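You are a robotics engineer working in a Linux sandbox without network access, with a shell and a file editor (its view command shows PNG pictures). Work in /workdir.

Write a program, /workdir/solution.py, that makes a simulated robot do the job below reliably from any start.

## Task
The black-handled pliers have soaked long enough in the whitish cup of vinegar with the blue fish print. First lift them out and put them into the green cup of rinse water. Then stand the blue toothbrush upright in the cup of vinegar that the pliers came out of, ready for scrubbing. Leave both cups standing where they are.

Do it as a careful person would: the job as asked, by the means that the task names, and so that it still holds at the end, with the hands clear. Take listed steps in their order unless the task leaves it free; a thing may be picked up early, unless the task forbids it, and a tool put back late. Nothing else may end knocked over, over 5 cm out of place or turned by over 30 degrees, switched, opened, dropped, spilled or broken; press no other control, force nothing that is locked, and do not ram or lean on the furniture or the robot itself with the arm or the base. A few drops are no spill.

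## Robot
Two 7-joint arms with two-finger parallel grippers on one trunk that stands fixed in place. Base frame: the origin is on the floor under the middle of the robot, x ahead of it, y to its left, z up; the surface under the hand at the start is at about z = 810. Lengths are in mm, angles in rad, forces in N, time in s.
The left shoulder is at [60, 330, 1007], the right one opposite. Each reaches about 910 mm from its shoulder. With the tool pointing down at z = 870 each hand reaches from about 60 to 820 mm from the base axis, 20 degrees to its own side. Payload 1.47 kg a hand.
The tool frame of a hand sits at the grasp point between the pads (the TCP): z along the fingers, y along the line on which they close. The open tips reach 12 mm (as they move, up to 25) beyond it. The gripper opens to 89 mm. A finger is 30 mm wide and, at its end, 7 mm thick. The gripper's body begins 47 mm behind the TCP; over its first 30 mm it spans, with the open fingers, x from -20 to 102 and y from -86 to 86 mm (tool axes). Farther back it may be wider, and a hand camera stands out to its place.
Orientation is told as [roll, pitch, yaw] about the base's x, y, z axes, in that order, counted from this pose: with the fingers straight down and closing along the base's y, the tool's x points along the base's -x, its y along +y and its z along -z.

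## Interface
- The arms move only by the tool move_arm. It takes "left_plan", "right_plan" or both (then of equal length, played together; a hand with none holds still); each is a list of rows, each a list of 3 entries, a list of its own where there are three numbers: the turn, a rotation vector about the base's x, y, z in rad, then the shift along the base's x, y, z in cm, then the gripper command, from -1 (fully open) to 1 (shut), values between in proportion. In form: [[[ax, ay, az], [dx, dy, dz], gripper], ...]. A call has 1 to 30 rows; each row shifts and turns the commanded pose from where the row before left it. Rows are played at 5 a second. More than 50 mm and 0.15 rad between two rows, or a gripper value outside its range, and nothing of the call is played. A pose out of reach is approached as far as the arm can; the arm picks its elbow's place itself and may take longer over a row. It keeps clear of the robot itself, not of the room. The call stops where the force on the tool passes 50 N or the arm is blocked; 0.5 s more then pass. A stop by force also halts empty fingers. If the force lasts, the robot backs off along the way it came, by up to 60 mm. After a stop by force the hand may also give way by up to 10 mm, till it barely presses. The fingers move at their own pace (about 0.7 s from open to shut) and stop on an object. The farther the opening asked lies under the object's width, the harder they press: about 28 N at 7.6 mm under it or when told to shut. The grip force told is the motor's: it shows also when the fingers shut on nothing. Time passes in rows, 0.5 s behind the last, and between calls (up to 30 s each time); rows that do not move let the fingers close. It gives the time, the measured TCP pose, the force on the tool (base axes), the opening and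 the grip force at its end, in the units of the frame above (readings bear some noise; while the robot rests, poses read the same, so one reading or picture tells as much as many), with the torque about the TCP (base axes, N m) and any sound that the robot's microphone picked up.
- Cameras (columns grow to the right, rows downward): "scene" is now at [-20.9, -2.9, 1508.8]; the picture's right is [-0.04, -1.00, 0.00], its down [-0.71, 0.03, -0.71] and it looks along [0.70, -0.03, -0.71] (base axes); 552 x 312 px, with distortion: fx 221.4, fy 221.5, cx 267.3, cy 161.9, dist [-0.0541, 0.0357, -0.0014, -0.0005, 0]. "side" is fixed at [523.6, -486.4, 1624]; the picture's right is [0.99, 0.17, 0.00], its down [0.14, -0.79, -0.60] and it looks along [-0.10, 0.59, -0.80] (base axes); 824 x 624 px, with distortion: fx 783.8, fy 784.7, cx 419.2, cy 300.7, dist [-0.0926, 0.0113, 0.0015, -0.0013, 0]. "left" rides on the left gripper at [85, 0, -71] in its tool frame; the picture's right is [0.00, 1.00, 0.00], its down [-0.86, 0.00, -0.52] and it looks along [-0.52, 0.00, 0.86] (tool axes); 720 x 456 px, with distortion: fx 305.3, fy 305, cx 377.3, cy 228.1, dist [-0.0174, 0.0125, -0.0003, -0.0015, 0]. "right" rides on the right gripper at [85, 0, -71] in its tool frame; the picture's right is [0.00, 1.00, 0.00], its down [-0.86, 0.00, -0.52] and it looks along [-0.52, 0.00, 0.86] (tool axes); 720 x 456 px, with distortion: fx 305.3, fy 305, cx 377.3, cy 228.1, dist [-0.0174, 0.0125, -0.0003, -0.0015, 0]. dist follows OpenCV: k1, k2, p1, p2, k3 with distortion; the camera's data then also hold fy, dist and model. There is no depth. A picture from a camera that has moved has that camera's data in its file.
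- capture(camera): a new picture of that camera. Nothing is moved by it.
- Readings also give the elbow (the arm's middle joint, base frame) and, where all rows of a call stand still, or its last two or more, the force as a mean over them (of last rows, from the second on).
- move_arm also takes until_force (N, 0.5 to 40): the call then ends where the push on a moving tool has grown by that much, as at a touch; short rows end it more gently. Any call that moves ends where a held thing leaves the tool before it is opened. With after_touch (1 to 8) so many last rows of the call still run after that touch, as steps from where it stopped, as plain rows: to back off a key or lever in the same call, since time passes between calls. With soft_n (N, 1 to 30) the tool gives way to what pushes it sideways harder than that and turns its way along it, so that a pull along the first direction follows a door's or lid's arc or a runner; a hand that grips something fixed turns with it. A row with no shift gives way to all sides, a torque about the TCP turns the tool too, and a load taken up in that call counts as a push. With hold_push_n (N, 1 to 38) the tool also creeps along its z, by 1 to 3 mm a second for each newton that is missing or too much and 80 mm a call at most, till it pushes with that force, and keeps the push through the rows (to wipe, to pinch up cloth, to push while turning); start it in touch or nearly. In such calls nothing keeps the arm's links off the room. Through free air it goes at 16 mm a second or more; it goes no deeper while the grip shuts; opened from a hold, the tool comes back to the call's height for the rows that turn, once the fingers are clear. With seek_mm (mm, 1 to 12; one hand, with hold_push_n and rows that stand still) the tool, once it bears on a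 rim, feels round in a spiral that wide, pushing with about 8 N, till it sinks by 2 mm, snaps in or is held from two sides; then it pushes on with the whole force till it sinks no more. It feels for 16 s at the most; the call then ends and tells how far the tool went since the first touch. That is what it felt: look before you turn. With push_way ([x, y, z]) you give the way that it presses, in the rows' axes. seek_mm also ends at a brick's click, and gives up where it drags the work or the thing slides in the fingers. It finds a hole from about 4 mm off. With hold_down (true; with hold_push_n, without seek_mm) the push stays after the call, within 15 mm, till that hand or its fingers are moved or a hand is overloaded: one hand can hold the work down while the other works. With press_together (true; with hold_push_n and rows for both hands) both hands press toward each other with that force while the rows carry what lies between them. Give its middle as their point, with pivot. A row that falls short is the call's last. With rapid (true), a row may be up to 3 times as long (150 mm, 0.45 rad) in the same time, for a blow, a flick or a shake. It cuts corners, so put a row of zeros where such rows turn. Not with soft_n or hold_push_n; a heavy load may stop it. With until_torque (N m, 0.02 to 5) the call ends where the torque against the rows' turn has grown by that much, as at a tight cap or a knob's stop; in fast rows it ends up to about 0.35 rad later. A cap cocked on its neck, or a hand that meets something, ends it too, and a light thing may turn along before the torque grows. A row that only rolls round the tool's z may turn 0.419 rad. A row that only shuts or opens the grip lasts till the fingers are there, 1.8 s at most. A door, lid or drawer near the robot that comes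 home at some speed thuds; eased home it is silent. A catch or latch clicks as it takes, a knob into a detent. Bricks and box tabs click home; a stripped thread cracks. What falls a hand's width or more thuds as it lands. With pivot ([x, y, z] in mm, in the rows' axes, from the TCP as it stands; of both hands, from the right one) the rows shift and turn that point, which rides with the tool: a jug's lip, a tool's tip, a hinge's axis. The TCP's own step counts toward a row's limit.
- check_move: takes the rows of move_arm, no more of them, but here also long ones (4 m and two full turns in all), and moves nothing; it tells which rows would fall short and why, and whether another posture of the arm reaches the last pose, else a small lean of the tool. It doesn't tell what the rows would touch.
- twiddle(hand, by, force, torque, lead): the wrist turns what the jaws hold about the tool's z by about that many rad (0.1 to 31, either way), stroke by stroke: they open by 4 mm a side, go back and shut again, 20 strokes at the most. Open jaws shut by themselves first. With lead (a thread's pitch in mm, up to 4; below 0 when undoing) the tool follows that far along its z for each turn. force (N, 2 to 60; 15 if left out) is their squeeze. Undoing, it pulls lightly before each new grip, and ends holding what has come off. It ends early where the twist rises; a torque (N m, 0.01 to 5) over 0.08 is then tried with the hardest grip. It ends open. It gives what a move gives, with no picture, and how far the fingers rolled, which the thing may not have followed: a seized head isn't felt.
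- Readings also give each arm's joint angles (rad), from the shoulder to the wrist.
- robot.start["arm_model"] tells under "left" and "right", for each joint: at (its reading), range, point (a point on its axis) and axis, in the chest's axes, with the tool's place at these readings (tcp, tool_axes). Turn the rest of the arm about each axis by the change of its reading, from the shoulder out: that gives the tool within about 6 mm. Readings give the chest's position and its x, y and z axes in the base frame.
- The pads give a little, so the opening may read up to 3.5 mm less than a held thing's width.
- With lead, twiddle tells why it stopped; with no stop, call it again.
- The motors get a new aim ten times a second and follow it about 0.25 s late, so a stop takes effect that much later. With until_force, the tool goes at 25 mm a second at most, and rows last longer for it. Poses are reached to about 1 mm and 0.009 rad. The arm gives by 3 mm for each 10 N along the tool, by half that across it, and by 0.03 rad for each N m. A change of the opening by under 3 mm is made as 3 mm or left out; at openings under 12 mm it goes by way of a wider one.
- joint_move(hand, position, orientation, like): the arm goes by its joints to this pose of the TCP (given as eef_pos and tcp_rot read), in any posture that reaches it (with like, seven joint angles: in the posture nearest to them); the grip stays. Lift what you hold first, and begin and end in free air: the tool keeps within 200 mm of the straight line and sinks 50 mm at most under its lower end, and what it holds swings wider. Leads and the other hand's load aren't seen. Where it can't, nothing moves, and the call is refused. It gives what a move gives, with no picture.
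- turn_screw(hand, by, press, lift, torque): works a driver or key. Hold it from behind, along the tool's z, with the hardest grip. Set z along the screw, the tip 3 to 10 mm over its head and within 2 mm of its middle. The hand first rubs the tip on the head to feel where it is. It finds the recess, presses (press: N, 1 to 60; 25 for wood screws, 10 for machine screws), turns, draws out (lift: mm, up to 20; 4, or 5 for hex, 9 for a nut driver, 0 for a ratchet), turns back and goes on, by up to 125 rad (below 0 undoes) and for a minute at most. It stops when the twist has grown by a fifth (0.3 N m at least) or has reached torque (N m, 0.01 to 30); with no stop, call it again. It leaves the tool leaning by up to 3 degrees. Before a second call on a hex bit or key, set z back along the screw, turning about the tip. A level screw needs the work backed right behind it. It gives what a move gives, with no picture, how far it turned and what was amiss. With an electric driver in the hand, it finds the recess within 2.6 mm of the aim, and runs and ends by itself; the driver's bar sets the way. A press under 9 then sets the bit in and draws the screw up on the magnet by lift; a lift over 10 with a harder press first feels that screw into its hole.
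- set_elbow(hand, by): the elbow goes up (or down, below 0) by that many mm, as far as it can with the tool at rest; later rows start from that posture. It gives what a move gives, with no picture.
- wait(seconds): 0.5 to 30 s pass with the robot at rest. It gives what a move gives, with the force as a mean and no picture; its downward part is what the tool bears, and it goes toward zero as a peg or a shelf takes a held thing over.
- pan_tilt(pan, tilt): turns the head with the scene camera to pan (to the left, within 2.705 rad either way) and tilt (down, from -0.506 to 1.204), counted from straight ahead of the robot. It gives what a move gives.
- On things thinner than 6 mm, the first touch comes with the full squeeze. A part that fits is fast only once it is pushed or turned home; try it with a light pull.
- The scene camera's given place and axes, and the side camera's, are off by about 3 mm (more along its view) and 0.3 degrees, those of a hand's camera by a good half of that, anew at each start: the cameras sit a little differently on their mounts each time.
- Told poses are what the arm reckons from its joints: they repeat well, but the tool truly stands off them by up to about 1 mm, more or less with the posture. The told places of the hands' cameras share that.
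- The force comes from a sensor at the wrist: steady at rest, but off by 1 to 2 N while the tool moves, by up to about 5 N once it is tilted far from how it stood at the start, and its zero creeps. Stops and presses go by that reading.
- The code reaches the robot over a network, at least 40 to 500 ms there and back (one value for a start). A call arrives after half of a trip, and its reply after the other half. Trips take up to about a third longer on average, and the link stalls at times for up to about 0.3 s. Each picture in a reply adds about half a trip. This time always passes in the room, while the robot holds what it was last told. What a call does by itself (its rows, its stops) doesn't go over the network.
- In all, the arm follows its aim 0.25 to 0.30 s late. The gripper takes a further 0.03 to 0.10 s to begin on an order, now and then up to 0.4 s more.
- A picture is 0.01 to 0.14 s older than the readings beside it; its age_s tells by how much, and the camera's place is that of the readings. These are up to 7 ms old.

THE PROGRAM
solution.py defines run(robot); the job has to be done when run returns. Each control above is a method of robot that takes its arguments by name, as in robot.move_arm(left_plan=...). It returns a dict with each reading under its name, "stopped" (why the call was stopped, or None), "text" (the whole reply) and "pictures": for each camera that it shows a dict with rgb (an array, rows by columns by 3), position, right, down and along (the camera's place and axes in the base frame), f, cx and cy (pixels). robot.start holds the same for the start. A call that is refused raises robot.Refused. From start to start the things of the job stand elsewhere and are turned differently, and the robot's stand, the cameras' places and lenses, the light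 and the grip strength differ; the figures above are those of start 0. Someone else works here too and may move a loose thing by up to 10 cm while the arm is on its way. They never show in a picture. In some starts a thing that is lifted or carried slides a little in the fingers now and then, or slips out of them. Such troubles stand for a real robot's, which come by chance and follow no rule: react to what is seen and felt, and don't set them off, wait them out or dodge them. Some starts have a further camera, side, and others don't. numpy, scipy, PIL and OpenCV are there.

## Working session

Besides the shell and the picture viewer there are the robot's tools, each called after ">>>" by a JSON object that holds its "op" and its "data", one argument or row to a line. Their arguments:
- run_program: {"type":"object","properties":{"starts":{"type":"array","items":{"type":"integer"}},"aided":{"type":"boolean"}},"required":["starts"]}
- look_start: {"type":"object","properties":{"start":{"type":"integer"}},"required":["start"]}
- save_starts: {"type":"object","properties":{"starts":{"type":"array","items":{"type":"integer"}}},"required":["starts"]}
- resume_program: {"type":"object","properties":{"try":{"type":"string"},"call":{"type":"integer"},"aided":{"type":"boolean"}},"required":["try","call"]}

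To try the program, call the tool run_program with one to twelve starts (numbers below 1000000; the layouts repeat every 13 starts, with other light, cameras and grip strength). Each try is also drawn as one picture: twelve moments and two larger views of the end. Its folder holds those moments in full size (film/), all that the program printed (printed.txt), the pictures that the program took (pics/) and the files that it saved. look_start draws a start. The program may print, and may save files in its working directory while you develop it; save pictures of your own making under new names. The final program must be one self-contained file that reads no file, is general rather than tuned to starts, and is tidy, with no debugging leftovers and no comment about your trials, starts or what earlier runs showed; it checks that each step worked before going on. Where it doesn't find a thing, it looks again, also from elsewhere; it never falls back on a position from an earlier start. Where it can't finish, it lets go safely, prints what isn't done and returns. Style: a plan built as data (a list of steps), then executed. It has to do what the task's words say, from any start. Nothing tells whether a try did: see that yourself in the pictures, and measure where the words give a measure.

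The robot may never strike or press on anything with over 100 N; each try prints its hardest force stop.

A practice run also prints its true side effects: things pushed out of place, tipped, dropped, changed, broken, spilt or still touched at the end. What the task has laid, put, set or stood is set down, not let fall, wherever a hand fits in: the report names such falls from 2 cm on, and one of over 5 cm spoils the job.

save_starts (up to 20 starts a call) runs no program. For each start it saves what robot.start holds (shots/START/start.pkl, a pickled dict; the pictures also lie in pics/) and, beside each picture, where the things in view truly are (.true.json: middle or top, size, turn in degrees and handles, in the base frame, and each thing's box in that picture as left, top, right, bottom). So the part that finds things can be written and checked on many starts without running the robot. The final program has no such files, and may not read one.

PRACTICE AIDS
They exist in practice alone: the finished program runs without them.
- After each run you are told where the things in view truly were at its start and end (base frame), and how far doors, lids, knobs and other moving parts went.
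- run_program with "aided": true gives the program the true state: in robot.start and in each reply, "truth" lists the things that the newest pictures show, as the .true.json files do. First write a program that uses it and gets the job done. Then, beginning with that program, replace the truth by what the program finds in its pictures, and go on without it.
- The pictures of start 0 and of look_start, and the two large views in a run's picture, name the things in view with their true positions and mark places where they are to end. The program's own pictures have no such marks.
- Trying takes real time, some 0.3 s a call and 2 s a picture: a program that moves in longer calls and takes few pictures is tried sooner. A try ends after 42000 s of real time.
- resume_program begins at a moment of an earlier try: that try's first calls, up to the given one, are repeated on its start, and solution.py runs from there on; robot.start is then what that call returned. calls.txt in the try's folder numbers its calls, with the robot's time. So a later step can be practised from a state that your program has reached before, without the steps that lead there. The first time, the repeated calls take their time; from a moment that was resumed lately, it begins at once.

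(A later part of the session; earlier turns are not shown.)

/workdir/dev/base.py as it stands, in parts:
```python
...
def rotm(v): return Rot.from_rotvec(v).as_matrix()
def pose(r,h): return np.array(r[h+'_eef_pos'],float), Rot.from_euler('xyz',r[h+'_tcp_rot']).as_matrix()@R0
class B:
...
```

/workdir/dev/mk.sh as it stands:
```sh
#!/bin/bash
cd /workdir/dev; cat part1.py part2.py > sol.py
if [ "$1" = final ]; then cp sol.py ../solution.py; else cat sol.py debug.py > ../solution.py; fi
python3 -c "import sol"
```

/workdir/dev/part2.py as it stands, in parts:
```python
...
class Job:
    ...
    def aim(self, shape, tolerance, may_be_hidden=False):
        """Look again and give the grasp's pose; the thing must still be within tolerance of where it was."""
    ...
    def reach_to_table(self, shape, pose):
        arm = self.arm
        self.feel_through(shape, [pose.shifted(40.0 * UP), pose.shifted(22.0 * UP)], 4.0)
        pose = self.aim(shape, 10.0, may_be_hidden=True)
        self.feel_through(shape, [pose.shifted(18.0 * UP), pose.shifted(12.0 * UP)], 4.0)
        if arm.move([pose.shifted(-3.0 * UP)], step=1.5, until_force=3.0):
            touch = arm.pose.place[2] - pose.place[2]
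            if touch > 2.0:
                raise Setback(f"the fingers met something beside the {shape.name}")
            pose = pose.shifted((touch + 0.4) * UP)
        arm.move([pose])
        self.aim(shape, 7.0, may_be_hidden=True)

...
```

```bash
cd /workdir/runs; grep -v "^    cups" 022_start24/log.txt | cut -c1-200 | sed -n 42,110p; echo; grep -v "^    cups" 022_start29/log.txt | cut -c1-170 | sed -n 55,130p
```

```text
    find_in_cup foot[651.2 167.5 810.8] lean 10 az 170 s0.01
  34 t53.5 l rows 7 [416.9, 135.6, 1149.9] F[0.7, -0.2, -0.3] w88.8   
  35 capture left 
    find_lying foot[472.9 302.6 815. ] lean 90 az -17 s0.62
  37 t58.0 l rows 8 [467.5, 288.1, 984.7] F[0.7, -0.2, 0.0] w88.8   
  38 capture left 
    find_lying foot[472.5 304.3 815. ] lean 90 az -17 s0.59
== approach pliers rinse
  39 t60.6 l rows 1 [467.7, 288.2, 985.5] F[0.6, -0.3, 0.2] w25.6   
  41 t67.3 l rows 30 [579.1, 288.1, 1063.3] F[0.0, 0.1, -0.2] w25.6   
  42 t70.8 l rows 12 [619.1, 288.0, 898.8] F[0.2, 0.5, -0.2] w25.6   
   grasp left -27 -22 [0.3 1.  0. ] [  0.   26.3 150. ]
== take pliers
  43 capture left 
    find_lying foot[476.9 311.6 815. ] lean 90 az -20 s0.61
  44 t73.7 l rows 8 [623.1, 286.4, 862.5] F[0.2, 0.1, 0.1] w25.6   
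  45 capture left 
    find_lying foot[477.2 312.7 815. ] lean 90 az -21 s0.64
  46 t75.8 l rows 4 [622.8, 286.9, 850.9] F[0.2, 0.2, 0.4] w25.6   
  47 t78.6 l rows 10 [623.0, 286.8, 838.4] F[-0.2, 0.3, 0.3] w25.6   stopped in row 10 (left hand): the force on the tool changed by as much as was asked; the commanded pose now l
  48 t79.5 l rows 1 [622.9, 286.8, 838.4] F[0.1, 0.5, 0.2] w25.6   
  49 capture left 
    find_lying foot[478.7 318.9 815. ] lean 90 az -24 s0.63
  50 t82.5 l rows 4 [623.0, 286.9, 838.6] F[0.3, 0.5, 0.3] w8.8  long[545,279,818]y154t2 blue[478,289,818]y51t2 
   pose [-31. -22.  -0.] held foot [121.3 -46.1  74.6] top [-27.8 -27.1  14.3]
== lift pliers
  51 t83.8 l rows 3 [622.7, 286.5, 853.8] F[0.7, 0.5, -0.7] w8.8  long[545,277,823]y154t5 blue[479,287,818]y51t10 
  52 t85.9 l rows 9 [622.4, 287.5, 961.8] F[0.3, 1.0, -1.5] w8.8  long[551,275,907]y155t23 blue[479,287,818]y51t11 left hand out of reach, approached as far as the arm can: row 7 (row 7: joint 7 at it
!! SETBACK the left arm fell short of its pose
== recover
  53 t86.7 l rows 3 [621.6, 288.0, 966.2] F[-0.2, 0.4, -1.3] w8.8  long[551,275,911]y155t23 left hand out of reach, approached as far as the arm can: row 1 (row 1: joint 7 at its end (1 is at the shou
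!! SETBACK the left arm fell short of its pose
== carry pliers rinse
  55 t93.6 l rows 30 [492.4, -59.6, 1116.3] F[0.3, 0.0, -1.1] w8.8  long[548,-97,1056]y7t110 
  56 t94.5 l rows 1 [493.4, -58.7, 1113.8] F[0.1, -0.2, -1.4] w8.8  long[550,-96,1054]y8t110 
   entry 3 68
== lower pliers rinse
  57 capture left 
    find_held foot[569.1 -74.8 976.5] lean 20 az -167 s0.74
  58 capture right 
== watch rinse
  60 t98.3 r rows 12 [353.7, -397.3, 1174.9] F[-0.4, 0.3, -0.1] w88.8   
  61 capture right long[551,-96,1054]y8t110
  62 t100.9 l rows 8 [491.1, -57.4, 1122.3] F[0.1, -0.3, -1.2] w8.8  long[526,-99,1050]y-74t90 
  63 capture left 
    find_held foot[521.  -84.8 967.5] lean 1 az -175 s0.71
  64 capture right long[526,-99,1050]y-72t90
  65 t105.0 l rows 13 [491.1, -56.6, 1068.7] F[0.6, -0.1, -1.1] w8.8  long[525,-97,995]y-121t89 
  66 capture left 
    find_held foot[518.1 -82.6 913.6] lean 1 az -83 s0.74
  67 t108.8 l rows 13 [492.0, -57.3, 1004.3] F[0.1, -0.3, -1.2] w8.8  long[525,-99,931]y-110t89 
  68 t110.9 l rows 7 [491.9, -56.5, 979.1] F[0.4, 0.0, -1.0] w8.8  long[525,-98,906]y-114t89 
  69 t112.5 l rows 5 [492.6, -56.2, 975.1] F[0.2, -0.5, -0.8] w8.8  long[526,-98,902]y-117t89 
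  70 t114.3 l rows 6 [513.4, -53.9, 976.6] F[-0.9, 0.3, -0.9] w8.8  long[536,-97,901]y-159t81 rins[519,-88,877]y89t0 
== release pliers
  71 t116.2 l rows 3 [513.7, -54.1, 976.3] F[0.1, -0.4, 0.5] w26.4  long[535,-95,892]y-174t81 rins[518,-88,877]y90t0 
  72 t118.0 l rows 6 [494.8, -55.1, 1068.2] F[-0.1, -0.1, 0.8] w26.4   
== check_stands pliers rinse
  74 t121.2 r rows 12 [260.1, -480.2, 1200.2] F[0.1, 0.1, -0.1] w88.8   
  75 t122.8 l rows 1 [494.7, -55.2, 1068.1] F[0.1, -0.2, 0.5] w88.8   
  77 t129.0 l rows 27 [454.8, -29.8, 1054.1] F[-0.1, 0.1, 0.1] w88.8   
  78 capture left 
    find_in_cup foot[521.6 -86.3 817.2] lean 7 az 18 s0.74
== find toothbrush
  80 t132.7 l rows 11 [387.3, 290.4, 984.4] F[-0.4, -0.6, 0.4] w88.8   
  81 capture left 
    find_lying foot[419.6 212.  815. ] lean 90 az 51 s0.86
== approach toothbrush vinegar
  82 t134.6 l rows 1 [387.4, 290.3, 984.7] F[-0.3, -0.4, 0.3] w26.0   

  42 capture left 
    find_lying foot[614.5 298.6 815. ] lean 90 az -16 s0.69
== make_room pliers rinse
  44 t68.3 l rows 11 [639.6, 219.8, 1191.1] F[0.2, -1.1, -0.5] w88.8   
  45 capture left 
  47 t72.9 l rows 17 [649.9, 340.4, 1190.4] F[-1.1, 1.3, -1.4] w88.8   
  48 capture left 
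  49 t75.6 l rows 1 [649.9, 340.1, 1190.7] F[-1.4, 1.1, -1.1] w25.5   
  51 t79.1 l rows 13 [743.7, 292.4, 900.1] F[-0.9, -0.2, -0.2] w25.5   
== take pliers
  52 capture left 
    find_lying foot[0. 0. 0.] lean 0 az 0 s0.00
!! SETBACK the pliers did not show under the hand
!! SETBACK the pliers did not show under the hand
== recover
  53 t82.6 l rows 9 [743.1, 292.7, 1066.2] F[-0.7, 0.0, -0.7] w25.5   
== find pliers
  54 t84.0 l rows 1 [743.2, 292.4, 1066.7] F[-1.0, 0.1, -0.2] w88.3   
  56 t86.3 l rows 7 [609.3, 283.4, 985.4] F[-1.1, -0.2, -1.3] w88.3   
  57 capture left 
    find_lying foot[614.2 298.2 815. ] lean 90 az -16 s0.71
== make_room pliers rinse
  59 t91.2 l rows 11 [639.8, 219.9, 1189.7] F[-0.2, -1.4, -0.2] w88.3   
  60 capture left 
  62 t96.1 l rows 18 [649.9, 339.6, 1191.2] F[-1.2, 0.9, -0.6] w88.3   
  63 capture left 
  64 t98.4 l rows 1 [649.8, 339.6, 1191.2] F[-1.4, 1.1, -1.0] w25.5   
  66 t106.9 l rows 30 [661.5, 301.4, 1078.4] F[0.1, -0.2, -0.3] w25.5   
  67 t109.7 l rows 6 [746.2, 291.1, 898.4] F[-0.4, -0.3, -0.4] w25.5   
== take pliers
  68 capture left 
    find_lying foot[618.2 305.  815. ] lean 90 az -19 s0.62
  69 t112.8 l rows 9 [750.2, 291.8, 859.8] F[-0.1, 0.0, -0.1] w25.5   
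  70 capture left 
    find_lying foot[618. 303. 815.] lean 90 az -18 s0.56
  71 t114.8 l rows 3 [750.2, 291.6, 849.7] F[-0.6, -0.2, -0.7] w25.5   
  72 t117.4 l rows 10 [750.8, 291.4, 839.5] F[-0.4, -0.1, 0.2] w25.5   stopped in row 9 (left hand): the force on the tool changed by as much as was asked; the commanded 
  73 t118.3 l rows 1 [749.8, 291.4, 839.5] F[-0.6, -0.1, 0.0] w25.5   
  74 capture left 
    find_lying foot[619.4 305.7 815. ] lean 90 az -19 s0.47
  75 t121.0 l rows 4 [749.8, 291.5, 839.6] F[-0.6, 0.2, 0.0] w9.9  long[692,261,815]y173t1 
   pose [-12.  12.   0.] held foot [133.6 -15.9  -2.4] top [-24.2 -32.8  30.1]
  76 t127.9 l rows 30 [649.9, 315.9, 849.3] F[0.1, -0.7, -1.5] w9.9  long[649,252,825]y-126t2 blue[510,218,818]y-19t11 
  77 t131.4 l rows 14 [597.5, 329.5, 849.8] F[0.2, -0.9, -1.7] w9.9  long[630,275,826]y-95t1 blue[510,217,818]y-20t11 
  78 t133.4 l rows 6 [596.9, 330.7, 840.1] F[0.3, -0.5, -0.6] w9.9  long[630,276,817]y-95t1 
== release pliers
  79 t134.9 l rows 3 [596.9, 330.2, 840.0] F[0.2, -0.3, 0.0] w26.0  long[629,275,815]y-95t1 
  80 t138.3 l rows 13 [595.2, 324.5, 1066.4] F[0.2, -0.1, -0.2] w26.0   
   grasp left -10 12 [0.3 1.  0. ] [  0.   28.7 120. ]
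== approach pliers rinse
  82 t142.4 l rows 11 [604.3, 344.9, 900.0] F[-0.6, 1.4, -0.5] w26.0   
   grasp left 64 -22 [-1.   0.3 -0. ] [  0.   26.3 150. ]
== take pliers
  83 capture left 
    find_lying foot[607.8 195.9 815. ] lean 90 az 82 s0.69
  84 t147.1 l rows 9 [600.7, 344.9, 860.7] F[-0.5, 0.9, -0.2] w26.0   
  85 capture left 
    find_lying foot[608.1 196.1 815. ] lean 90 az 82 s0.68
  86 t149.8 l rows 3 [600.9, 343.4, 851.2] F[-0.8, 1.3, -0.2] w26.0   
  87 t152.4 l rows 10 [601.3, 343.4, 840.2] F[-0.9, 1.2, 0.3] w26.0   stopped in row 10 (left hand): the force on the tool changed by as much as was asked; the commanded 
  88 t153.4 l rows 1 [600.2, 343.6, 840.5] F[-0.7, 1.2, -0.4] w26.0   
  89 capture left 
    find_lying foot[602.5 197.3 815. ] lean 90 az 79 s0.64
  90 t156.0 l rows 4 [600.1, 343.6, 840.5] F[-1.0, 1.0, -0.3] w8.7  long[624,273,815]y-100t1 
   pose [ 72. -22.   0.] held foot [119.1 -46.7  75.5] top [-30.  -26.9  15.3]
== lift pliers
  91 t157.3 l rows 3 [599.8, 344.0, 855.8] F[-0.6, 0.7, -1.4] w8.7  long[624,274,819]y-100t10 
  92 t159.9 l rows 9 [600.4, 343.5, 1002.2] F[-0.6, 1.1, -1.7] w8.7  long[625,274,965]y-99t11 
  93 capture left 
    find_held foot[598.1 196.8 963.8] lean 86 az 78 s0.72
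== carry pliers rinse
  95 t166.2 l rows 24 [616.3, -1.7, 1114.5] F[-2.2, 0.0, -3.0] w8.7  long[637,-47,1049]y-48t94 
   entry -18 64
== lower pliers rinse
  96 capture left 
    find_held foot[633.4 -34.4 969.1] lean 1 az -46 s0.74
```

```bash
cd /workdir/dev; ./mk.sh; tail -3 ../solution.py
```

```text
    if hasattr(Job, _n): _wrapm(_n)
_run = run
def run(robot): _run(_Proxy(robot))
```

>>> {"op": "run_program", "data": {
  "starts": [40,41,42,43,44,45,46,47,48,49,50,51],
  "aided": true
}}

```text
start 40: the program ran to its end; ended at 214 s after 135 calls; force stops 0; side effects: none; picture: runs/023_start40/film.png
truly, at the start (base frame, mm): long-nose pliers middle [741.0, 72.0, 889.0], turned -155.0 degrees; rinse cup middle [492.0, -301.0, 877.0], turned 39.0 degrees; blue toothbrush middle [634.0, 214.0, 818.0], turned -105.0 degrees; soak cup top [730.0, 78.0, 814.0], turned -90.0 degrees; pliers handle middle [732.0, 96.0, 893.0], turned to -0.0 degrees (shut 0.0, open 42.0)
truly, at the end (base frame, mm): long-nose pliers middle [495.0, -322.0, 893.0], turned 149.0 degrees; rinse cup middle [492.0, -301.0, 877.0], turned 40.0 degrees; blue toothbrush middle [758.0, 81.0, 907.0], turned 4.0 degrees; pliers handle middle [515.0, -304.0, 897.0], turned to 0.2 degrees (shut 0.0, open 42.0)
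truly, parts that move: pliers handle turns from 0 (shut) to 42 (open) degrees: -0 at the start, -0 to 0.3 on the way, 0.2 at the end
lift the toothbrush: the left arm was stopped: stopped in row 3 (left hand): the held thing left the tool; the commanded pose is now the measured one
The pliers are in the rinse cup and the toothbrush stands in the vinegar cup.

start 41: the program ran to its end; ended at 143 s after 78 calls; force stops 0; side effects: none; picture: runs/023_start41/film.png
truly, at the start (base frame, mm): long-nose pliers middle [641.0, 191.0, 889.0], turned -155.0 degrees; rinse cup middle [464.0, 18.0, 877.0], turned 55.0 degrees; blue toothbrush middle [389.0, 166.0, 818.0], turned -143.0 degrees; pliers handle middle [632.0, 215.0, 893.0], turned to -0.0 degrees (shut 0.0, open 42.0)
truly, at the end (base frame, mm): long-nose pliers middle [478.0, 3.0, 893.0], turned 179.0 degrees; rinse cup middle [464.0, 18.0, 877.0], turned 55.0 degrees; blue toothbrush middle [660.0, 198.0, 907.0], turned 1.0 degrees
truly, parts that move: pliers handle turns from 0 (shut) to 42 (open) degrees: -0 at the start, -0 to 0.3 on the way, 0.3 at the end
The pliers are in the rinse cup and the toothbrush stands in the vinegar cup.

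start 42: the program ran to its end; ended at 134 s after 81 calls; force stops 0; side effects: none; picture: runs/023_start42/film.png
truly, at the start (base frame, mm): long-nose pliers middle [691.0, 158.0, 889.0], turned -155.0 degrees; rinse cup middle [636.0, -36.0, 877.0], turned 148.0 degrees; blue toothbrush middle [513.0, 250.0, 818.0], turned 7.0 degrees; soak cup top [680.0, 164.0, 814.0], turned -90.0 degrees
truly, at the end (base frame, mm): long-nose pliers middle [648.0, -48.0, 891.0], turned 176.0 degrees; rinse cup middle [636.0, -36.0, 877.0], turned 147.0 degrees; blue toothbrush middle [709.0, 164.0, 907.0], turned -2.0 degrees; soak cup top [680.0, 164.0, 814.0], turned -90.0 degrees
truly, parts that move: pliers handle turns from 0 (shut) to 42 (open) degrees: -0 at the start, -0 to 0.3 on the way, 0.2 at the end
The pliers are in the rinse cup and the toothbrush stands in the vinegar cup.

start 43: the program ran to its end; ended at 168 s after 100 calls; force stops 0; side effects: none; picture: runs/023_start43/film.png
truly, at the start (base frame, mm): long-nose pliers middle [691.0, 110.0, 889.0], turned -155.0 degrees; rinse cup middle [504.0, 102.0, 877.0], turned -46.0 degrees; blue toothbrush middle [432.0, -109.0, 818.0], turned 110.0 degrees; soak cup top [680.0, 116.0, 814.0], turned -90.0 degrees
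truly, at the end (base frame, mm): long-nose pliers middle [525.0, 100.0, 893.0], turned -134.0 degrees; rinse cup middle [504.0, 102.0, 877.0], turned -46.0 degrees; blue toothbrush middle [706.0, 126.0, 907.0], turned 20.0 degrees
truly, parts that move: pliers handle turns from 0 (shut) to 42 (open) degrees: -0 at the start, -0 to 0.2 on the way, 0.1 at the end
grasp the toothbrush: the fingers do not hold the toothbrush
The pliers are in the rinse cup and the toothbrush stands in the vinegar cup.

start 44: the program ran to its end; ended at 131 s after 85 calls; force stops 0; side effects: none; picture: runs/023_start44/film.png
truly, at the start (base frame, mm): long-nose pliers middle [715.0, 154.0, 889.0], turned -155.0 degrees; rinse cup middle [782.0, 27.0, 877.0], turned -136.0 degrees; blue toothbrush middle [536.0, 261.0, 818.0], turned -10.0 degrees
truly, at the end (base frame, mm): long-nose pliers middle [796.0, 11.0, 893.0], turned -179.0 degrees; rinse cup middle [782.0, 27.0, 877.0], turned -136.0 degrees; blue toothbrush middle [734.0, 159.0, 908.0], turned -8.0 degrees
truly, parts that move: pliers handle turns from 0 (shut) to 42 (open) degrees: -0 at the start, -0 to 0.2 on the way, 0.2 at the end
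check the toothbrush in the vinegar cup: the left arm fell short of its pose
The pliers are in the rinse cup and the toothbrush stands in the vinegar cup.

start 45: the program ran to its end; ended at 212 s after 118 calls; force stops 0; side effects: none; picture: runs/023_start45/film.png
truly, at the start (base frame, mm): long-nose pliers middle [691.0, 73.0, 889.0], turned -155.0 degrees; rinse cup middle [619.0, -99.0, 877.0], turned -88.0 degrees; blue toothbrush middle [598.0, 238.0, 818.0], turned -107.0 degrees; soak cup top [680.0, 79.0, 814.0], turned -90.0 degrees
truly, at the end (base frame, mm): long-nose pliers middle [637.0, -113.0, 894.0], turned -168.0 degrees; rinse cup middle [619.0, -99.0, 877.0], turned -89.0 degrees; blue toothbrush middle [708.0, 72.0, 907.0], turned 0.0 degrees
truly, parts that move: pliers handle turns from 0 (shut) to 42 (open) degrees: -0 at the start, -0 to 0.2 on the way, 0 at the end
grasp the toothbrush: the place of the toothbrush has changed
reach over the toothbrush: no grasp of the toothbrush is in reach
The pliers are in the rinse cup and the toothbrush stands in the vinegar cup.

start 46: the program ran to its end; ended at 165 s after 88 calls; force stops 0; side effects: none; picture: runs/023_start46/film.png
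truly, at the start (base frame, mm): long-nose pliers middle [612.0, 54.0, 889.0], turned -155.0 degrees; rinse cup middle [446.0, -38.0, 877.0], turned 35.0 degrees; blue toothbrush middle [473.0, 270.0, 818.0], turned 34.0 degrees; pliers handle middle [603.0, 78.0, 893.0], turned to -0.0 degrees (shut 0.0, open 42.0); fish print cup middle [601.0, 60.0, 877.0], turned -90.0 degrees
truly, at the end (base frame, mm): long-nose pliers middle [457.0, -57.0, 893.0], turned 160.0 degrees; rinse cup middle [446.0, -40.0, 877.0], turned 36.0 degrees; blue toothbrush middle [629.0, 57.0, 907.0], turned -16.0 degrees
truly, parts that move: pliers handle turns from 0 (shut) to 42 (open) degrees: -0 at the start, -0 to 0.3 on the way, 0 at the end; dial turns from 0 (shut) to 355 (open) degrees: 0 at the start, 0 to 0 on the way, 0 at the end
grasp the toothbrush: the place of the toothbrush has changed
The pliers are in the rinse cup and the toothbrush stands in the vinegar cup.

start 47: the program ran to its end; ended at 130 s after 86 calls; force stops 0; side effects: none; picture: runs/023_start47/film.png
truly, at the start (base frame, mm): long-nose pliers middle [737.0, 54.0, 889.0], turned -155.0 degrees; rinse cup middle [458.0, -20.0, 877.0], turned -56.0 degrees; blue toothbrush middle [471.0, 135.0, 818.0], turned 24.0 degrees; soak cup top [726.0, 60.0, 814.0], turned -90.0 degrees
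truly, at the end (base frame, mm): long-nose pliers middle [474.0, -34.0, 893.0], turned -172.0 degrees; rinse cup middle [458.0, -20.0, 877.0], turned -56.0 degrees; blue toothbrush middle [756.0, 58.0, 908.0], turned 0.0 degrees; soak cup top [726.0, 60.0, 814.0], turned -90.0 degrees
truly, parts that move: pliers handle turns from 0 (shut) to 42 (open) degrees: -0 at the start, -0 to 0.3 on the way, 0.3 at the end
The pliers are in the rinse cup and the toothbrush stands in the vinegar cup.

start 48: the program ran to its end; ended at 131 s after 81 calls; force stops 0; side effects: none; picture: runs/023_start48/film.png
truly, at the start (base frame, mm): long-nose pliers middle [759.0, 104.0, 889.0], turned -155.0 degrees; rinse cup middle [674.0, -112.0, 877.0], turned -38.0 degrees; blue toothbrush middle [599.0, 236.0, 818.0], turned 20.0 degrees; soak cup top [748.0, 110.0, 814.0], turned -90.0 degrees
truly, at the end (base frame, mm): long-nose pliers middle [690.0, -124.0, 893.0], turned -180.0 degrees; rinse cup middle [674.0, -112.0, 877.0], turned -38.0 degrees; blue toothbrush middle [775.0, 107.0, 907.0], turned -8.0 degrees
truly, parts that move: pliers handle turns from 0 (shut) to 42 (open) degrees: -0 at the start, -0 to 0.2 on the way, 0.2 at the end
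The pliers are in the rinse cup and the toothbrush stands in the vinegar cup.

start 49: the program ran to its end; ended at 155 s after 82 calls; force stops 0; side effects: none; picture: runs/023_start49/film.png
truly, at the start (base frame, mm): long-nose pliers middle [709.0, 154.0, 889.0], turned -155.0 degrees; rinse cup middle [498.0, 37.0, 877.0], turned -95.0 degrees; blue toothbrush middle [372.0, 65.0, 818.0], turned -82.0 degrees; soak cup top [698.0, 160.0, 814.0], turned -90.0 degrees
truly, at the end (base frame, mm): long-nose pliers middle [518.0, 32.0, 893.0], turned -146.0 degrees; rinse cup middle [498.0, 37.0, 877.0], turned -95.0 degrees; blue toothbrush middle [727.0, 156.0, 907.0], turned -2.0 degrees; soak cup top [698.0, 160.0, 814.0], turned -90.0 degrees
truly, parts that move: pliers handle turns from 0 (shut) to 42 (open) degrees: -0 at the start, -0 to 0.4 on the way, 0.3 at the end
The pliers are in the rinse cup and the toothbrush stands in the vinegar cup.

start 50: the program ran to its end; ended at 159 s after 96 calls; force stops 0; side effects: none; picture: runs/023_start50/film.png
truly, at the start (base frame, mm): long-nose pliers middle [659.0, 154.0, 889.0], turned -155.0 degrees; rinse cup middle [518.0, -86.0, 877.0], turned 87.0 degrees; blue toothbrush middle [477.0, 289.0, 818.0], turned 52.0 degrees; soak cup top [648.0, 160.0, 814.0], turned -90.0 degrees; pliers handle middle [650.0, 178.0, 893.0], turned to -0.0 degrees (shut 0.0, open 42.0); fish print cup middle [648.0, 160.0, 877.0], turned -90.0 degrees
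truly, at the end (base frame, mm): long-nose pliers middle [537.0, -95.0, 893.0], turned -151.0 degrees; rinse cup middle [518.0, -86.0, 877.0], turned 88.0 degrees; blue toothbrush middle [675.0, 161.0, 907.0], turned 1.0 degrees; soak cup top [648.0, 160.0, 814.0], turned -90.0 degrees
truly, parts that move: pliers handle turns from 0 (shut) to 42 (open) degrees: -0 at the start, -0 to 0.3 on the way, 0.3 at the end
grasp the toothbrush: the fingers do not hold the toothbrush
The pliers are in the rinse cup and the toothbrush stands in the vinegar cup.

start 51: the program ran to its end; ended at 189 s after 120 calls; force stops 0; side effects: none; picture: runs/023_start51/film.png
truly, at the start (base frame, mm): long-nose pliers middle [726.0, 104.0, 889.0], turned -155.0 degrees; rinse cup middle [660.0, -174.0, 877.0], turned -153.0 degrees; blue toothbrush middle [434.0, -113.0, 818.0], turned 102.0 degrees; soak cup top [715.0, 110.0, 814.0], turned -90.0 degrees
truly, at the end (base frame, mm): long-nose pliers middle [672.0, -192.0, 894.0], turned 177.0 degrees; rinse cup middle [660.0, -173.0, 877.0], turned -154.0 degrees; blue toothbrush middle [743.0, 107.0, 907.0], turned -1.0 degrees; soak cup top [715.0, 110.0, 814.0], turned -90.0 degrees
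truly, parts that move: pliers handle turns from 0 (shut) to 42 (open) degrees: -0 at the start, -0 to 0.2 on the way, 0.1 at the end
lift the toothbrush: the right arm was stopped: stopped in row 3 (right hand): the held thing left the tool; the commanded pose is now the measured one
The pliers are in the rinse cup and the toothbrush stands in the vinegar cup.
```

```bash
cd /workdir/runs; for r in 43 50 44; do echo "### $r"; grep -v "^    cups" 023_start$r/log.txt | cut -c1-260 | grep -B16 -A10 -m1 SETBACK; done
```

```text
### 43
== approach toothbrush vinegar
  40 t64.0 r rows 1 [362.9, -164.0, 984.7] F[-0.3, -0.2, 0.2] w26.0   
  42 t69.0 r rows 21 [412.3, -52.8, 898.2] F[0.0, -0.1, -0.1] w26.0   
   grasp right -250 -15 [-0.9 -0.3  0. ] [  0.   0. 162.]
== take toothbrush
  43 capture right 
    find_lying foot[ 465.5 -201.1  815. ] lean 90 az 110 s0.86
  44 t71.6 r rows 8 [413.0, -56.5, 860.3] F[0.1, -0.3, -0.2] w26.0  blue[502,-122,818]y103t0 
  45 capture right 
    find_lying foot[ 525.7 -216.   815. ] lean 90 az 105 s0.45
  46 t73.4 r rows 3 [411.9, -56.5, 851.3] F[0.2, -0.1, -0.2] w26.0   
  47 t76.3 r rows 11 [412.8, -56.8, 838.3] F[0.1, -0.5, -0.3] w26.0   stopped in row 11 (right hand): the force on the tool changed by as much as was asked; the commanded pose now 
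  48 t77.3 r rows 1 [412.7, -56.8, 838.5] F[0.2, -0.4, 0.3] w26.0   
  49 capture right 
    find_lying foot[ 496.6 -100.2  815. ] lean 90 az -78 s0.23
  50 t79.6 r rows 4 [412.6, -56.3, 838.6] F[0.1, -0.1, -0.1] w0.0   
!! SETBACK the fingers do not hold the toothbrush
== recover
  51 t80.8 r rows 1 [412.6, -56.3, 838.6] F[0.2, -0.1, 0.0] w23.9   
  52 t83.8 r rows 12 [413.0, -56.8, 1067.4] F[0.2, -0.3, -0.7] w23.9   
== find toothbrush
  53 t85.2 r rows 1 [412.9, -56.6, 1067.2] F[0.2, -0.3, -0.4] w88.9   
  55 t89.5 r rows 18 [364.6, -164.2, 984.1] F[-0.1, -0.5, 0.3] w88.9   
  56 capture right 
    find_lying foot[ 523.3 -214.7  815. ] lean 90 az 103 s0.87
== approach toothbrush vinegar
  57 t91.5 r rows 1 [364.6, -164.0, 984.3] F[-0.1, -0.3, 0.3] w25.5   
### 50
== approach toothbrush vinegar
  38 t62.0 l rows 1 [386.1, 288.1, 985.6] F[-0.3, -0.2, 0.1] w26.0   
  40 t67.9 l rows 26 [516.4, 335.2, 898.3] F[-0.3, -1.0, 0.0] w26.0   
   grasp left 52 -15 [-0.8  0.6  0. ] [  0.   0. 162.]
== take toothbrush
  41 capture left 
    find_lying foot[416.5 214.  815. ] lean 90 az 51 s0.86
  42 t70.7 l rows 9 [512.2, 334.8, 860.8] F[-0.3, -0.2, 0.2] w26.0  blue[527,204,818]y37t11 
  43 capture left 
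    find_lying foot[543.4 219.6 815. ] lean 90 az -140 s0.38
  44 t72.5 l rows 3 [513.1, 334.0, 850.0] F[-0.4, -0.2, -0.1] w26.0   
  45 t75.2 l rows 10 [513.6, 334.4, 838.2] F[-0.2, -0.2, 0.5] w26.0   stopped in row 10 (left hand): the force on the tool changed by as much as was asked; the commanded pose now l
  46 t76.0 l rows 1 [512.4, 333.3, 838.2] F[-0.1, -0.2, 0.3] w26.0   
  47 capture left 
    find_lying foot[0. 0. 0.] lean 0 az 0 s0.00
  48 t78.2 l rows 4 [512.4, 333.6, 838.2] F[0.1, -0.2, 0.2] w0.0   
!! SETBACK the fingers do not hold the toothbrush
== recover
  49 t79.4 l rows 1 [512.4, 333.5, 838.2] F[0.0, -0.3, 0.1] w24.1   
  50 t82.4 l rows 12 [512.9, 333.7, 1068.2] F[0.1, -0.4, -0.2] w24.1   
== find toothbrush
  51 t83.8 l rows 1 [512.8, 334.0, 1068.0] F[-0.4, -0.1, -0.4] w88.8   
  53 t89.1 l rows 23 [384.4, 288.1, 985.0] F[-0.4, 0.0, 0.4] w88.8   
  54 capture left 
    find_lying foot[452.4 147.8 815. ] lean 90 az 37 s0.86
== approach toothbrush vinegar
  55 t90.8 l rows 1 [384.2, 288.0, 984.8] F[-0.3, -0.2, 0.6] w25.6   
### 44
  59 capture right 
  60 t94.8 l rows 13 [700.6, 157.3, 1067.7] F[-0.7, -0.3, -1.4] w11.5  blue[715,159,1009]y-9t85 
  61 capture left 
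    find_held foot[702.9 158.7 914.2] lean 8 az -3 s0.88
  62 capture right 
  63 t98.7 l rows 14 [714.4, 157.4, 1001.8] F[-1.3, 0.0, -1.6] w11.5  blue[729,159,943]y-8t85 
  64 t100.8 l rows 7 [714.3, 158.2, 977.0] F[-1.1, -0.1, -1.4] w11.5  blue[729,159,918]y-4t85 
  65 t104.1 l rows 22 [714.4, 158.3, 966.5] F[-1.1, 0.0, -0.4] w11.5  blue[729,159,908]y-5t85 stopped in row 14 (left hand): the force on the tool changed by as much as was asked; the commanded pose now l
  66 t105.0 l rows 1 [714.6, 158.4, 966.7] F[-1.0, 0.2, -1.2] w11.5  blue[729,159,908]y-7t84 
== release toothbrush
  67 t106.8 l rows 3 [714.5, 158.3, 966.6] F[-1.2, -0.1, -1.2] w25.9  blue[734,159,908]y-8t81 
  68 t109.2 l rows 9 [686.7, 157.7, 1116.4] F[-0.7, 0.2, -1.4] w25.9   
== check_stands toothbrush vinegar
  70 t112.3 r rows 12 [259.6, -479.9, 1200.5] F[-0.3, -0.5, 0.4] w88.8   
  71 t113.7 l rows 1 [686.3, 157.6, 1116.2] F[-1.2, 0.1, -1.6] w88.8   
  73 t117.4 l rows 30 [658.6, 168.1, 1087.9] F[1.6, -0.2, -0.4] w88.8   left hand out of reach, approached as far as the arm can: row 15 (row 15: joint 1 at its end (1 is at the shou
!! SETBACK the left arm fell short of its pose
== recover
  74 t118.2 l rows 1 [658.7, 168.1, 1088.3] F[1.5, -0.3, -0.3] w88.8   
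== find toothbrush
  76 t122.5 l rows 18 [635.6, 181.7, 1054.9] F[-0.6, -0.3, -1.1] w88.8   
  77 capture left 
    find_in_cup foot[734.  158.2 814.2] lean 2 az 158 s0.82
== check_stands toothbrush vinegar
  79 t124.1 l rows 3 [623.1, 180.1, 1053.7] F[-0.8, -0.3, -1.1] w88.8   
  80 capture left 
    find_in_cup foot[734.1 158.3 814.4] lean 2 az 159 s0.83
```

View /workdir/runs/023_start44/film.png

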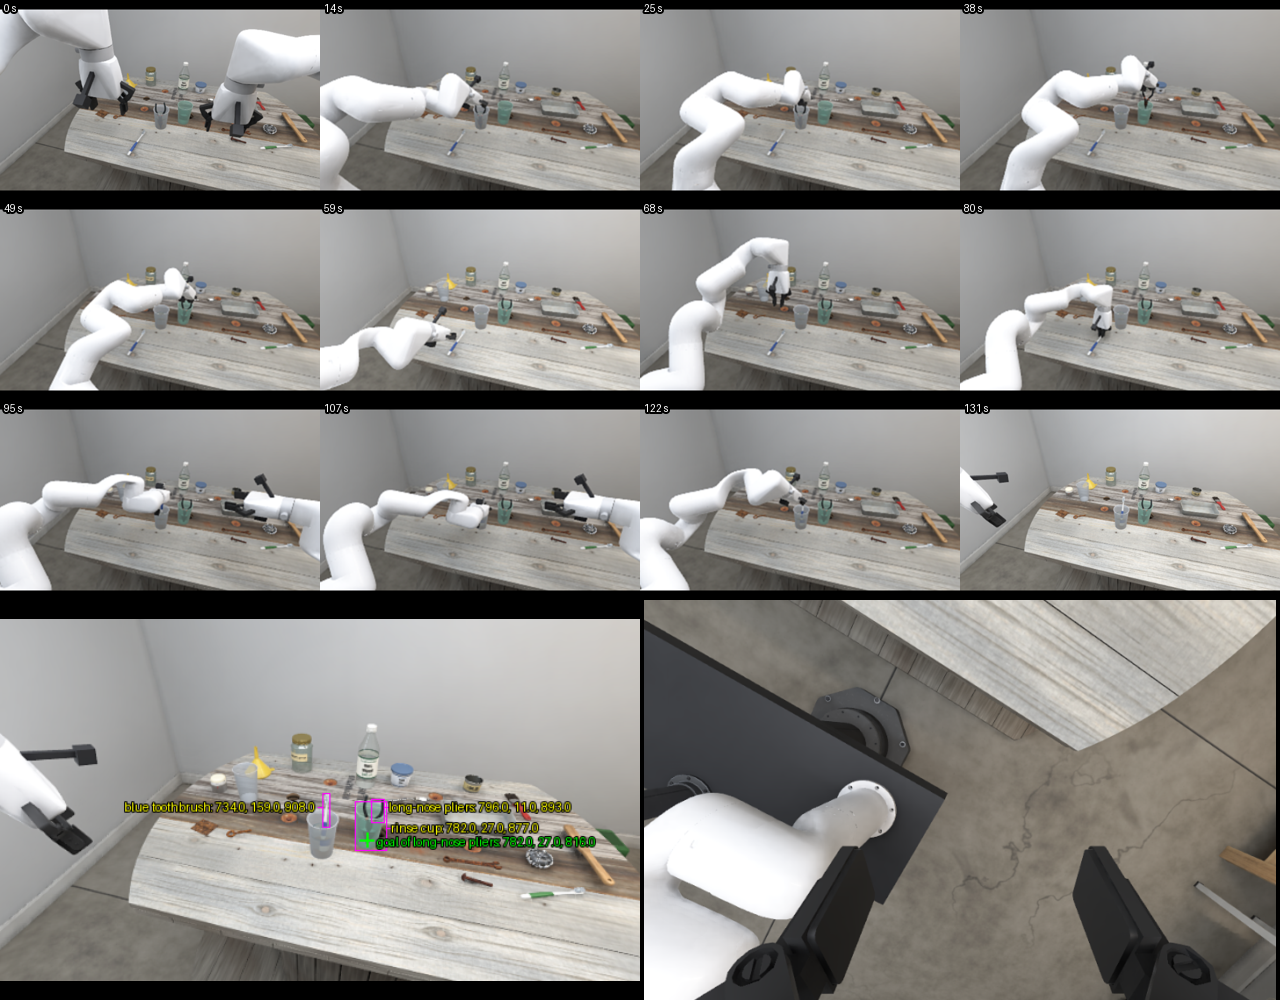

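```bash
cd /workdir/dev; python3 - <<'E'
def rep(a,b):
    global s
    assert s.count(a)==1,(s.count(a),a)
    s=s.replace(a,b)
s=open('part2.py').read()
rep("pose = self.aim(shape, 10.0, may_be_hidden=True)","pose = self.aim(shape, 10.0, may_be_hidden=self.cramped)")
rep("self.aim(shape, 7.0, may_be_hidden=True)","self.aim(shape, 7.0, may_be_hidden=self.cramped)")
open('part2.py','w').write(s)
s=open('debug.py').read()
rep("""F{r[h+'_force']} w{r[h+'_width']} \"""","""F{r[h+'_force']} w{r[h+'_width']} E{r[h+'_elbow']} R{r[h+'_tcp_rot']} \"""")
open('debug.py','w').write(s)
E
./mk.sh; head -c 1500 /workdir/runs/023_start44/calls.txt
```

```text
1 1.5 s check_move
2 7.5 s move_arm
3 7.5 s check_move
4 13.6 s move_arm
5 13.6 s capture
6 14.8 s check_move
7 17.0 s move_arm
8 17.1 s capture
9 19.4 s move_arm
10 19.5 s capture
11 21.3 s move_arm
12 23.7 s move_arm
13 23.7 s capture
14 25.4 s move_arm
15 27.6 s move_arm
16 30.0 s move_arm
17 30.1 s capture
18 30.4 s check_move
19 32.6 s move_arm
20 32.7 s capture
21 34.0 s move_arm
22 34.0 s capture
23 37.8 s move_arm
24 37.8 s capture
25 41.5 s move_arm
26 43.5 s move_arm
27 47.1 s move_arm
28 48.9 s move_arm
29 50.5 s move_arm
30 52.5 s move_arm
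31 53.9 s move_arm
32 54.0 s check_move
33 55.4 s move_arm
34 55.5 s capture
35 56.3 s check_move
36 59.1 s move_arm
37 59.2 s capture
38 60.7 s move_arm
39 60.8 s check_move
40 67.5 s move_arm
41 69.4 s move_arm
42 69.4 s capture
43 72.2 s move_arm
44 72.2 s capture
45 73.8 s move_arm
46 76.8 s move_arm
47 77.7 s move_arm
48 77.8 s capture
49 79.9 s move_arm
50 81.1 s move_arm
51 82.3 s move_arm
52 82.4 s capture
53 82.7 s check_move
54 87.7 s move_arm
55 87.8 s capture
56 88.0 s capture
57 88.2 s check_move
58 91.2 s move_arm
59 91.2 s capture
60 94.8 s move_arm
61 94.8 s capture
62 95.2 s capture
63 98.7 s move_arm
64 100.8 s move_arm
65 104.1 s move_arm
66 105.0 s move_arm
67 106.8 s move_arm
68 109.2 s move_arm
69 109.2 s check_move
70 112.3 s move_arm
71 113.7 s move_arm
72 113.8 s check_move
73 117.4 s move_arm
74 118.2 s move_arm
75 118.3 s check_move
76 122.5 s move_arm
77 122.6 s capture
78 122.8 s check_move
79 124.1 
```

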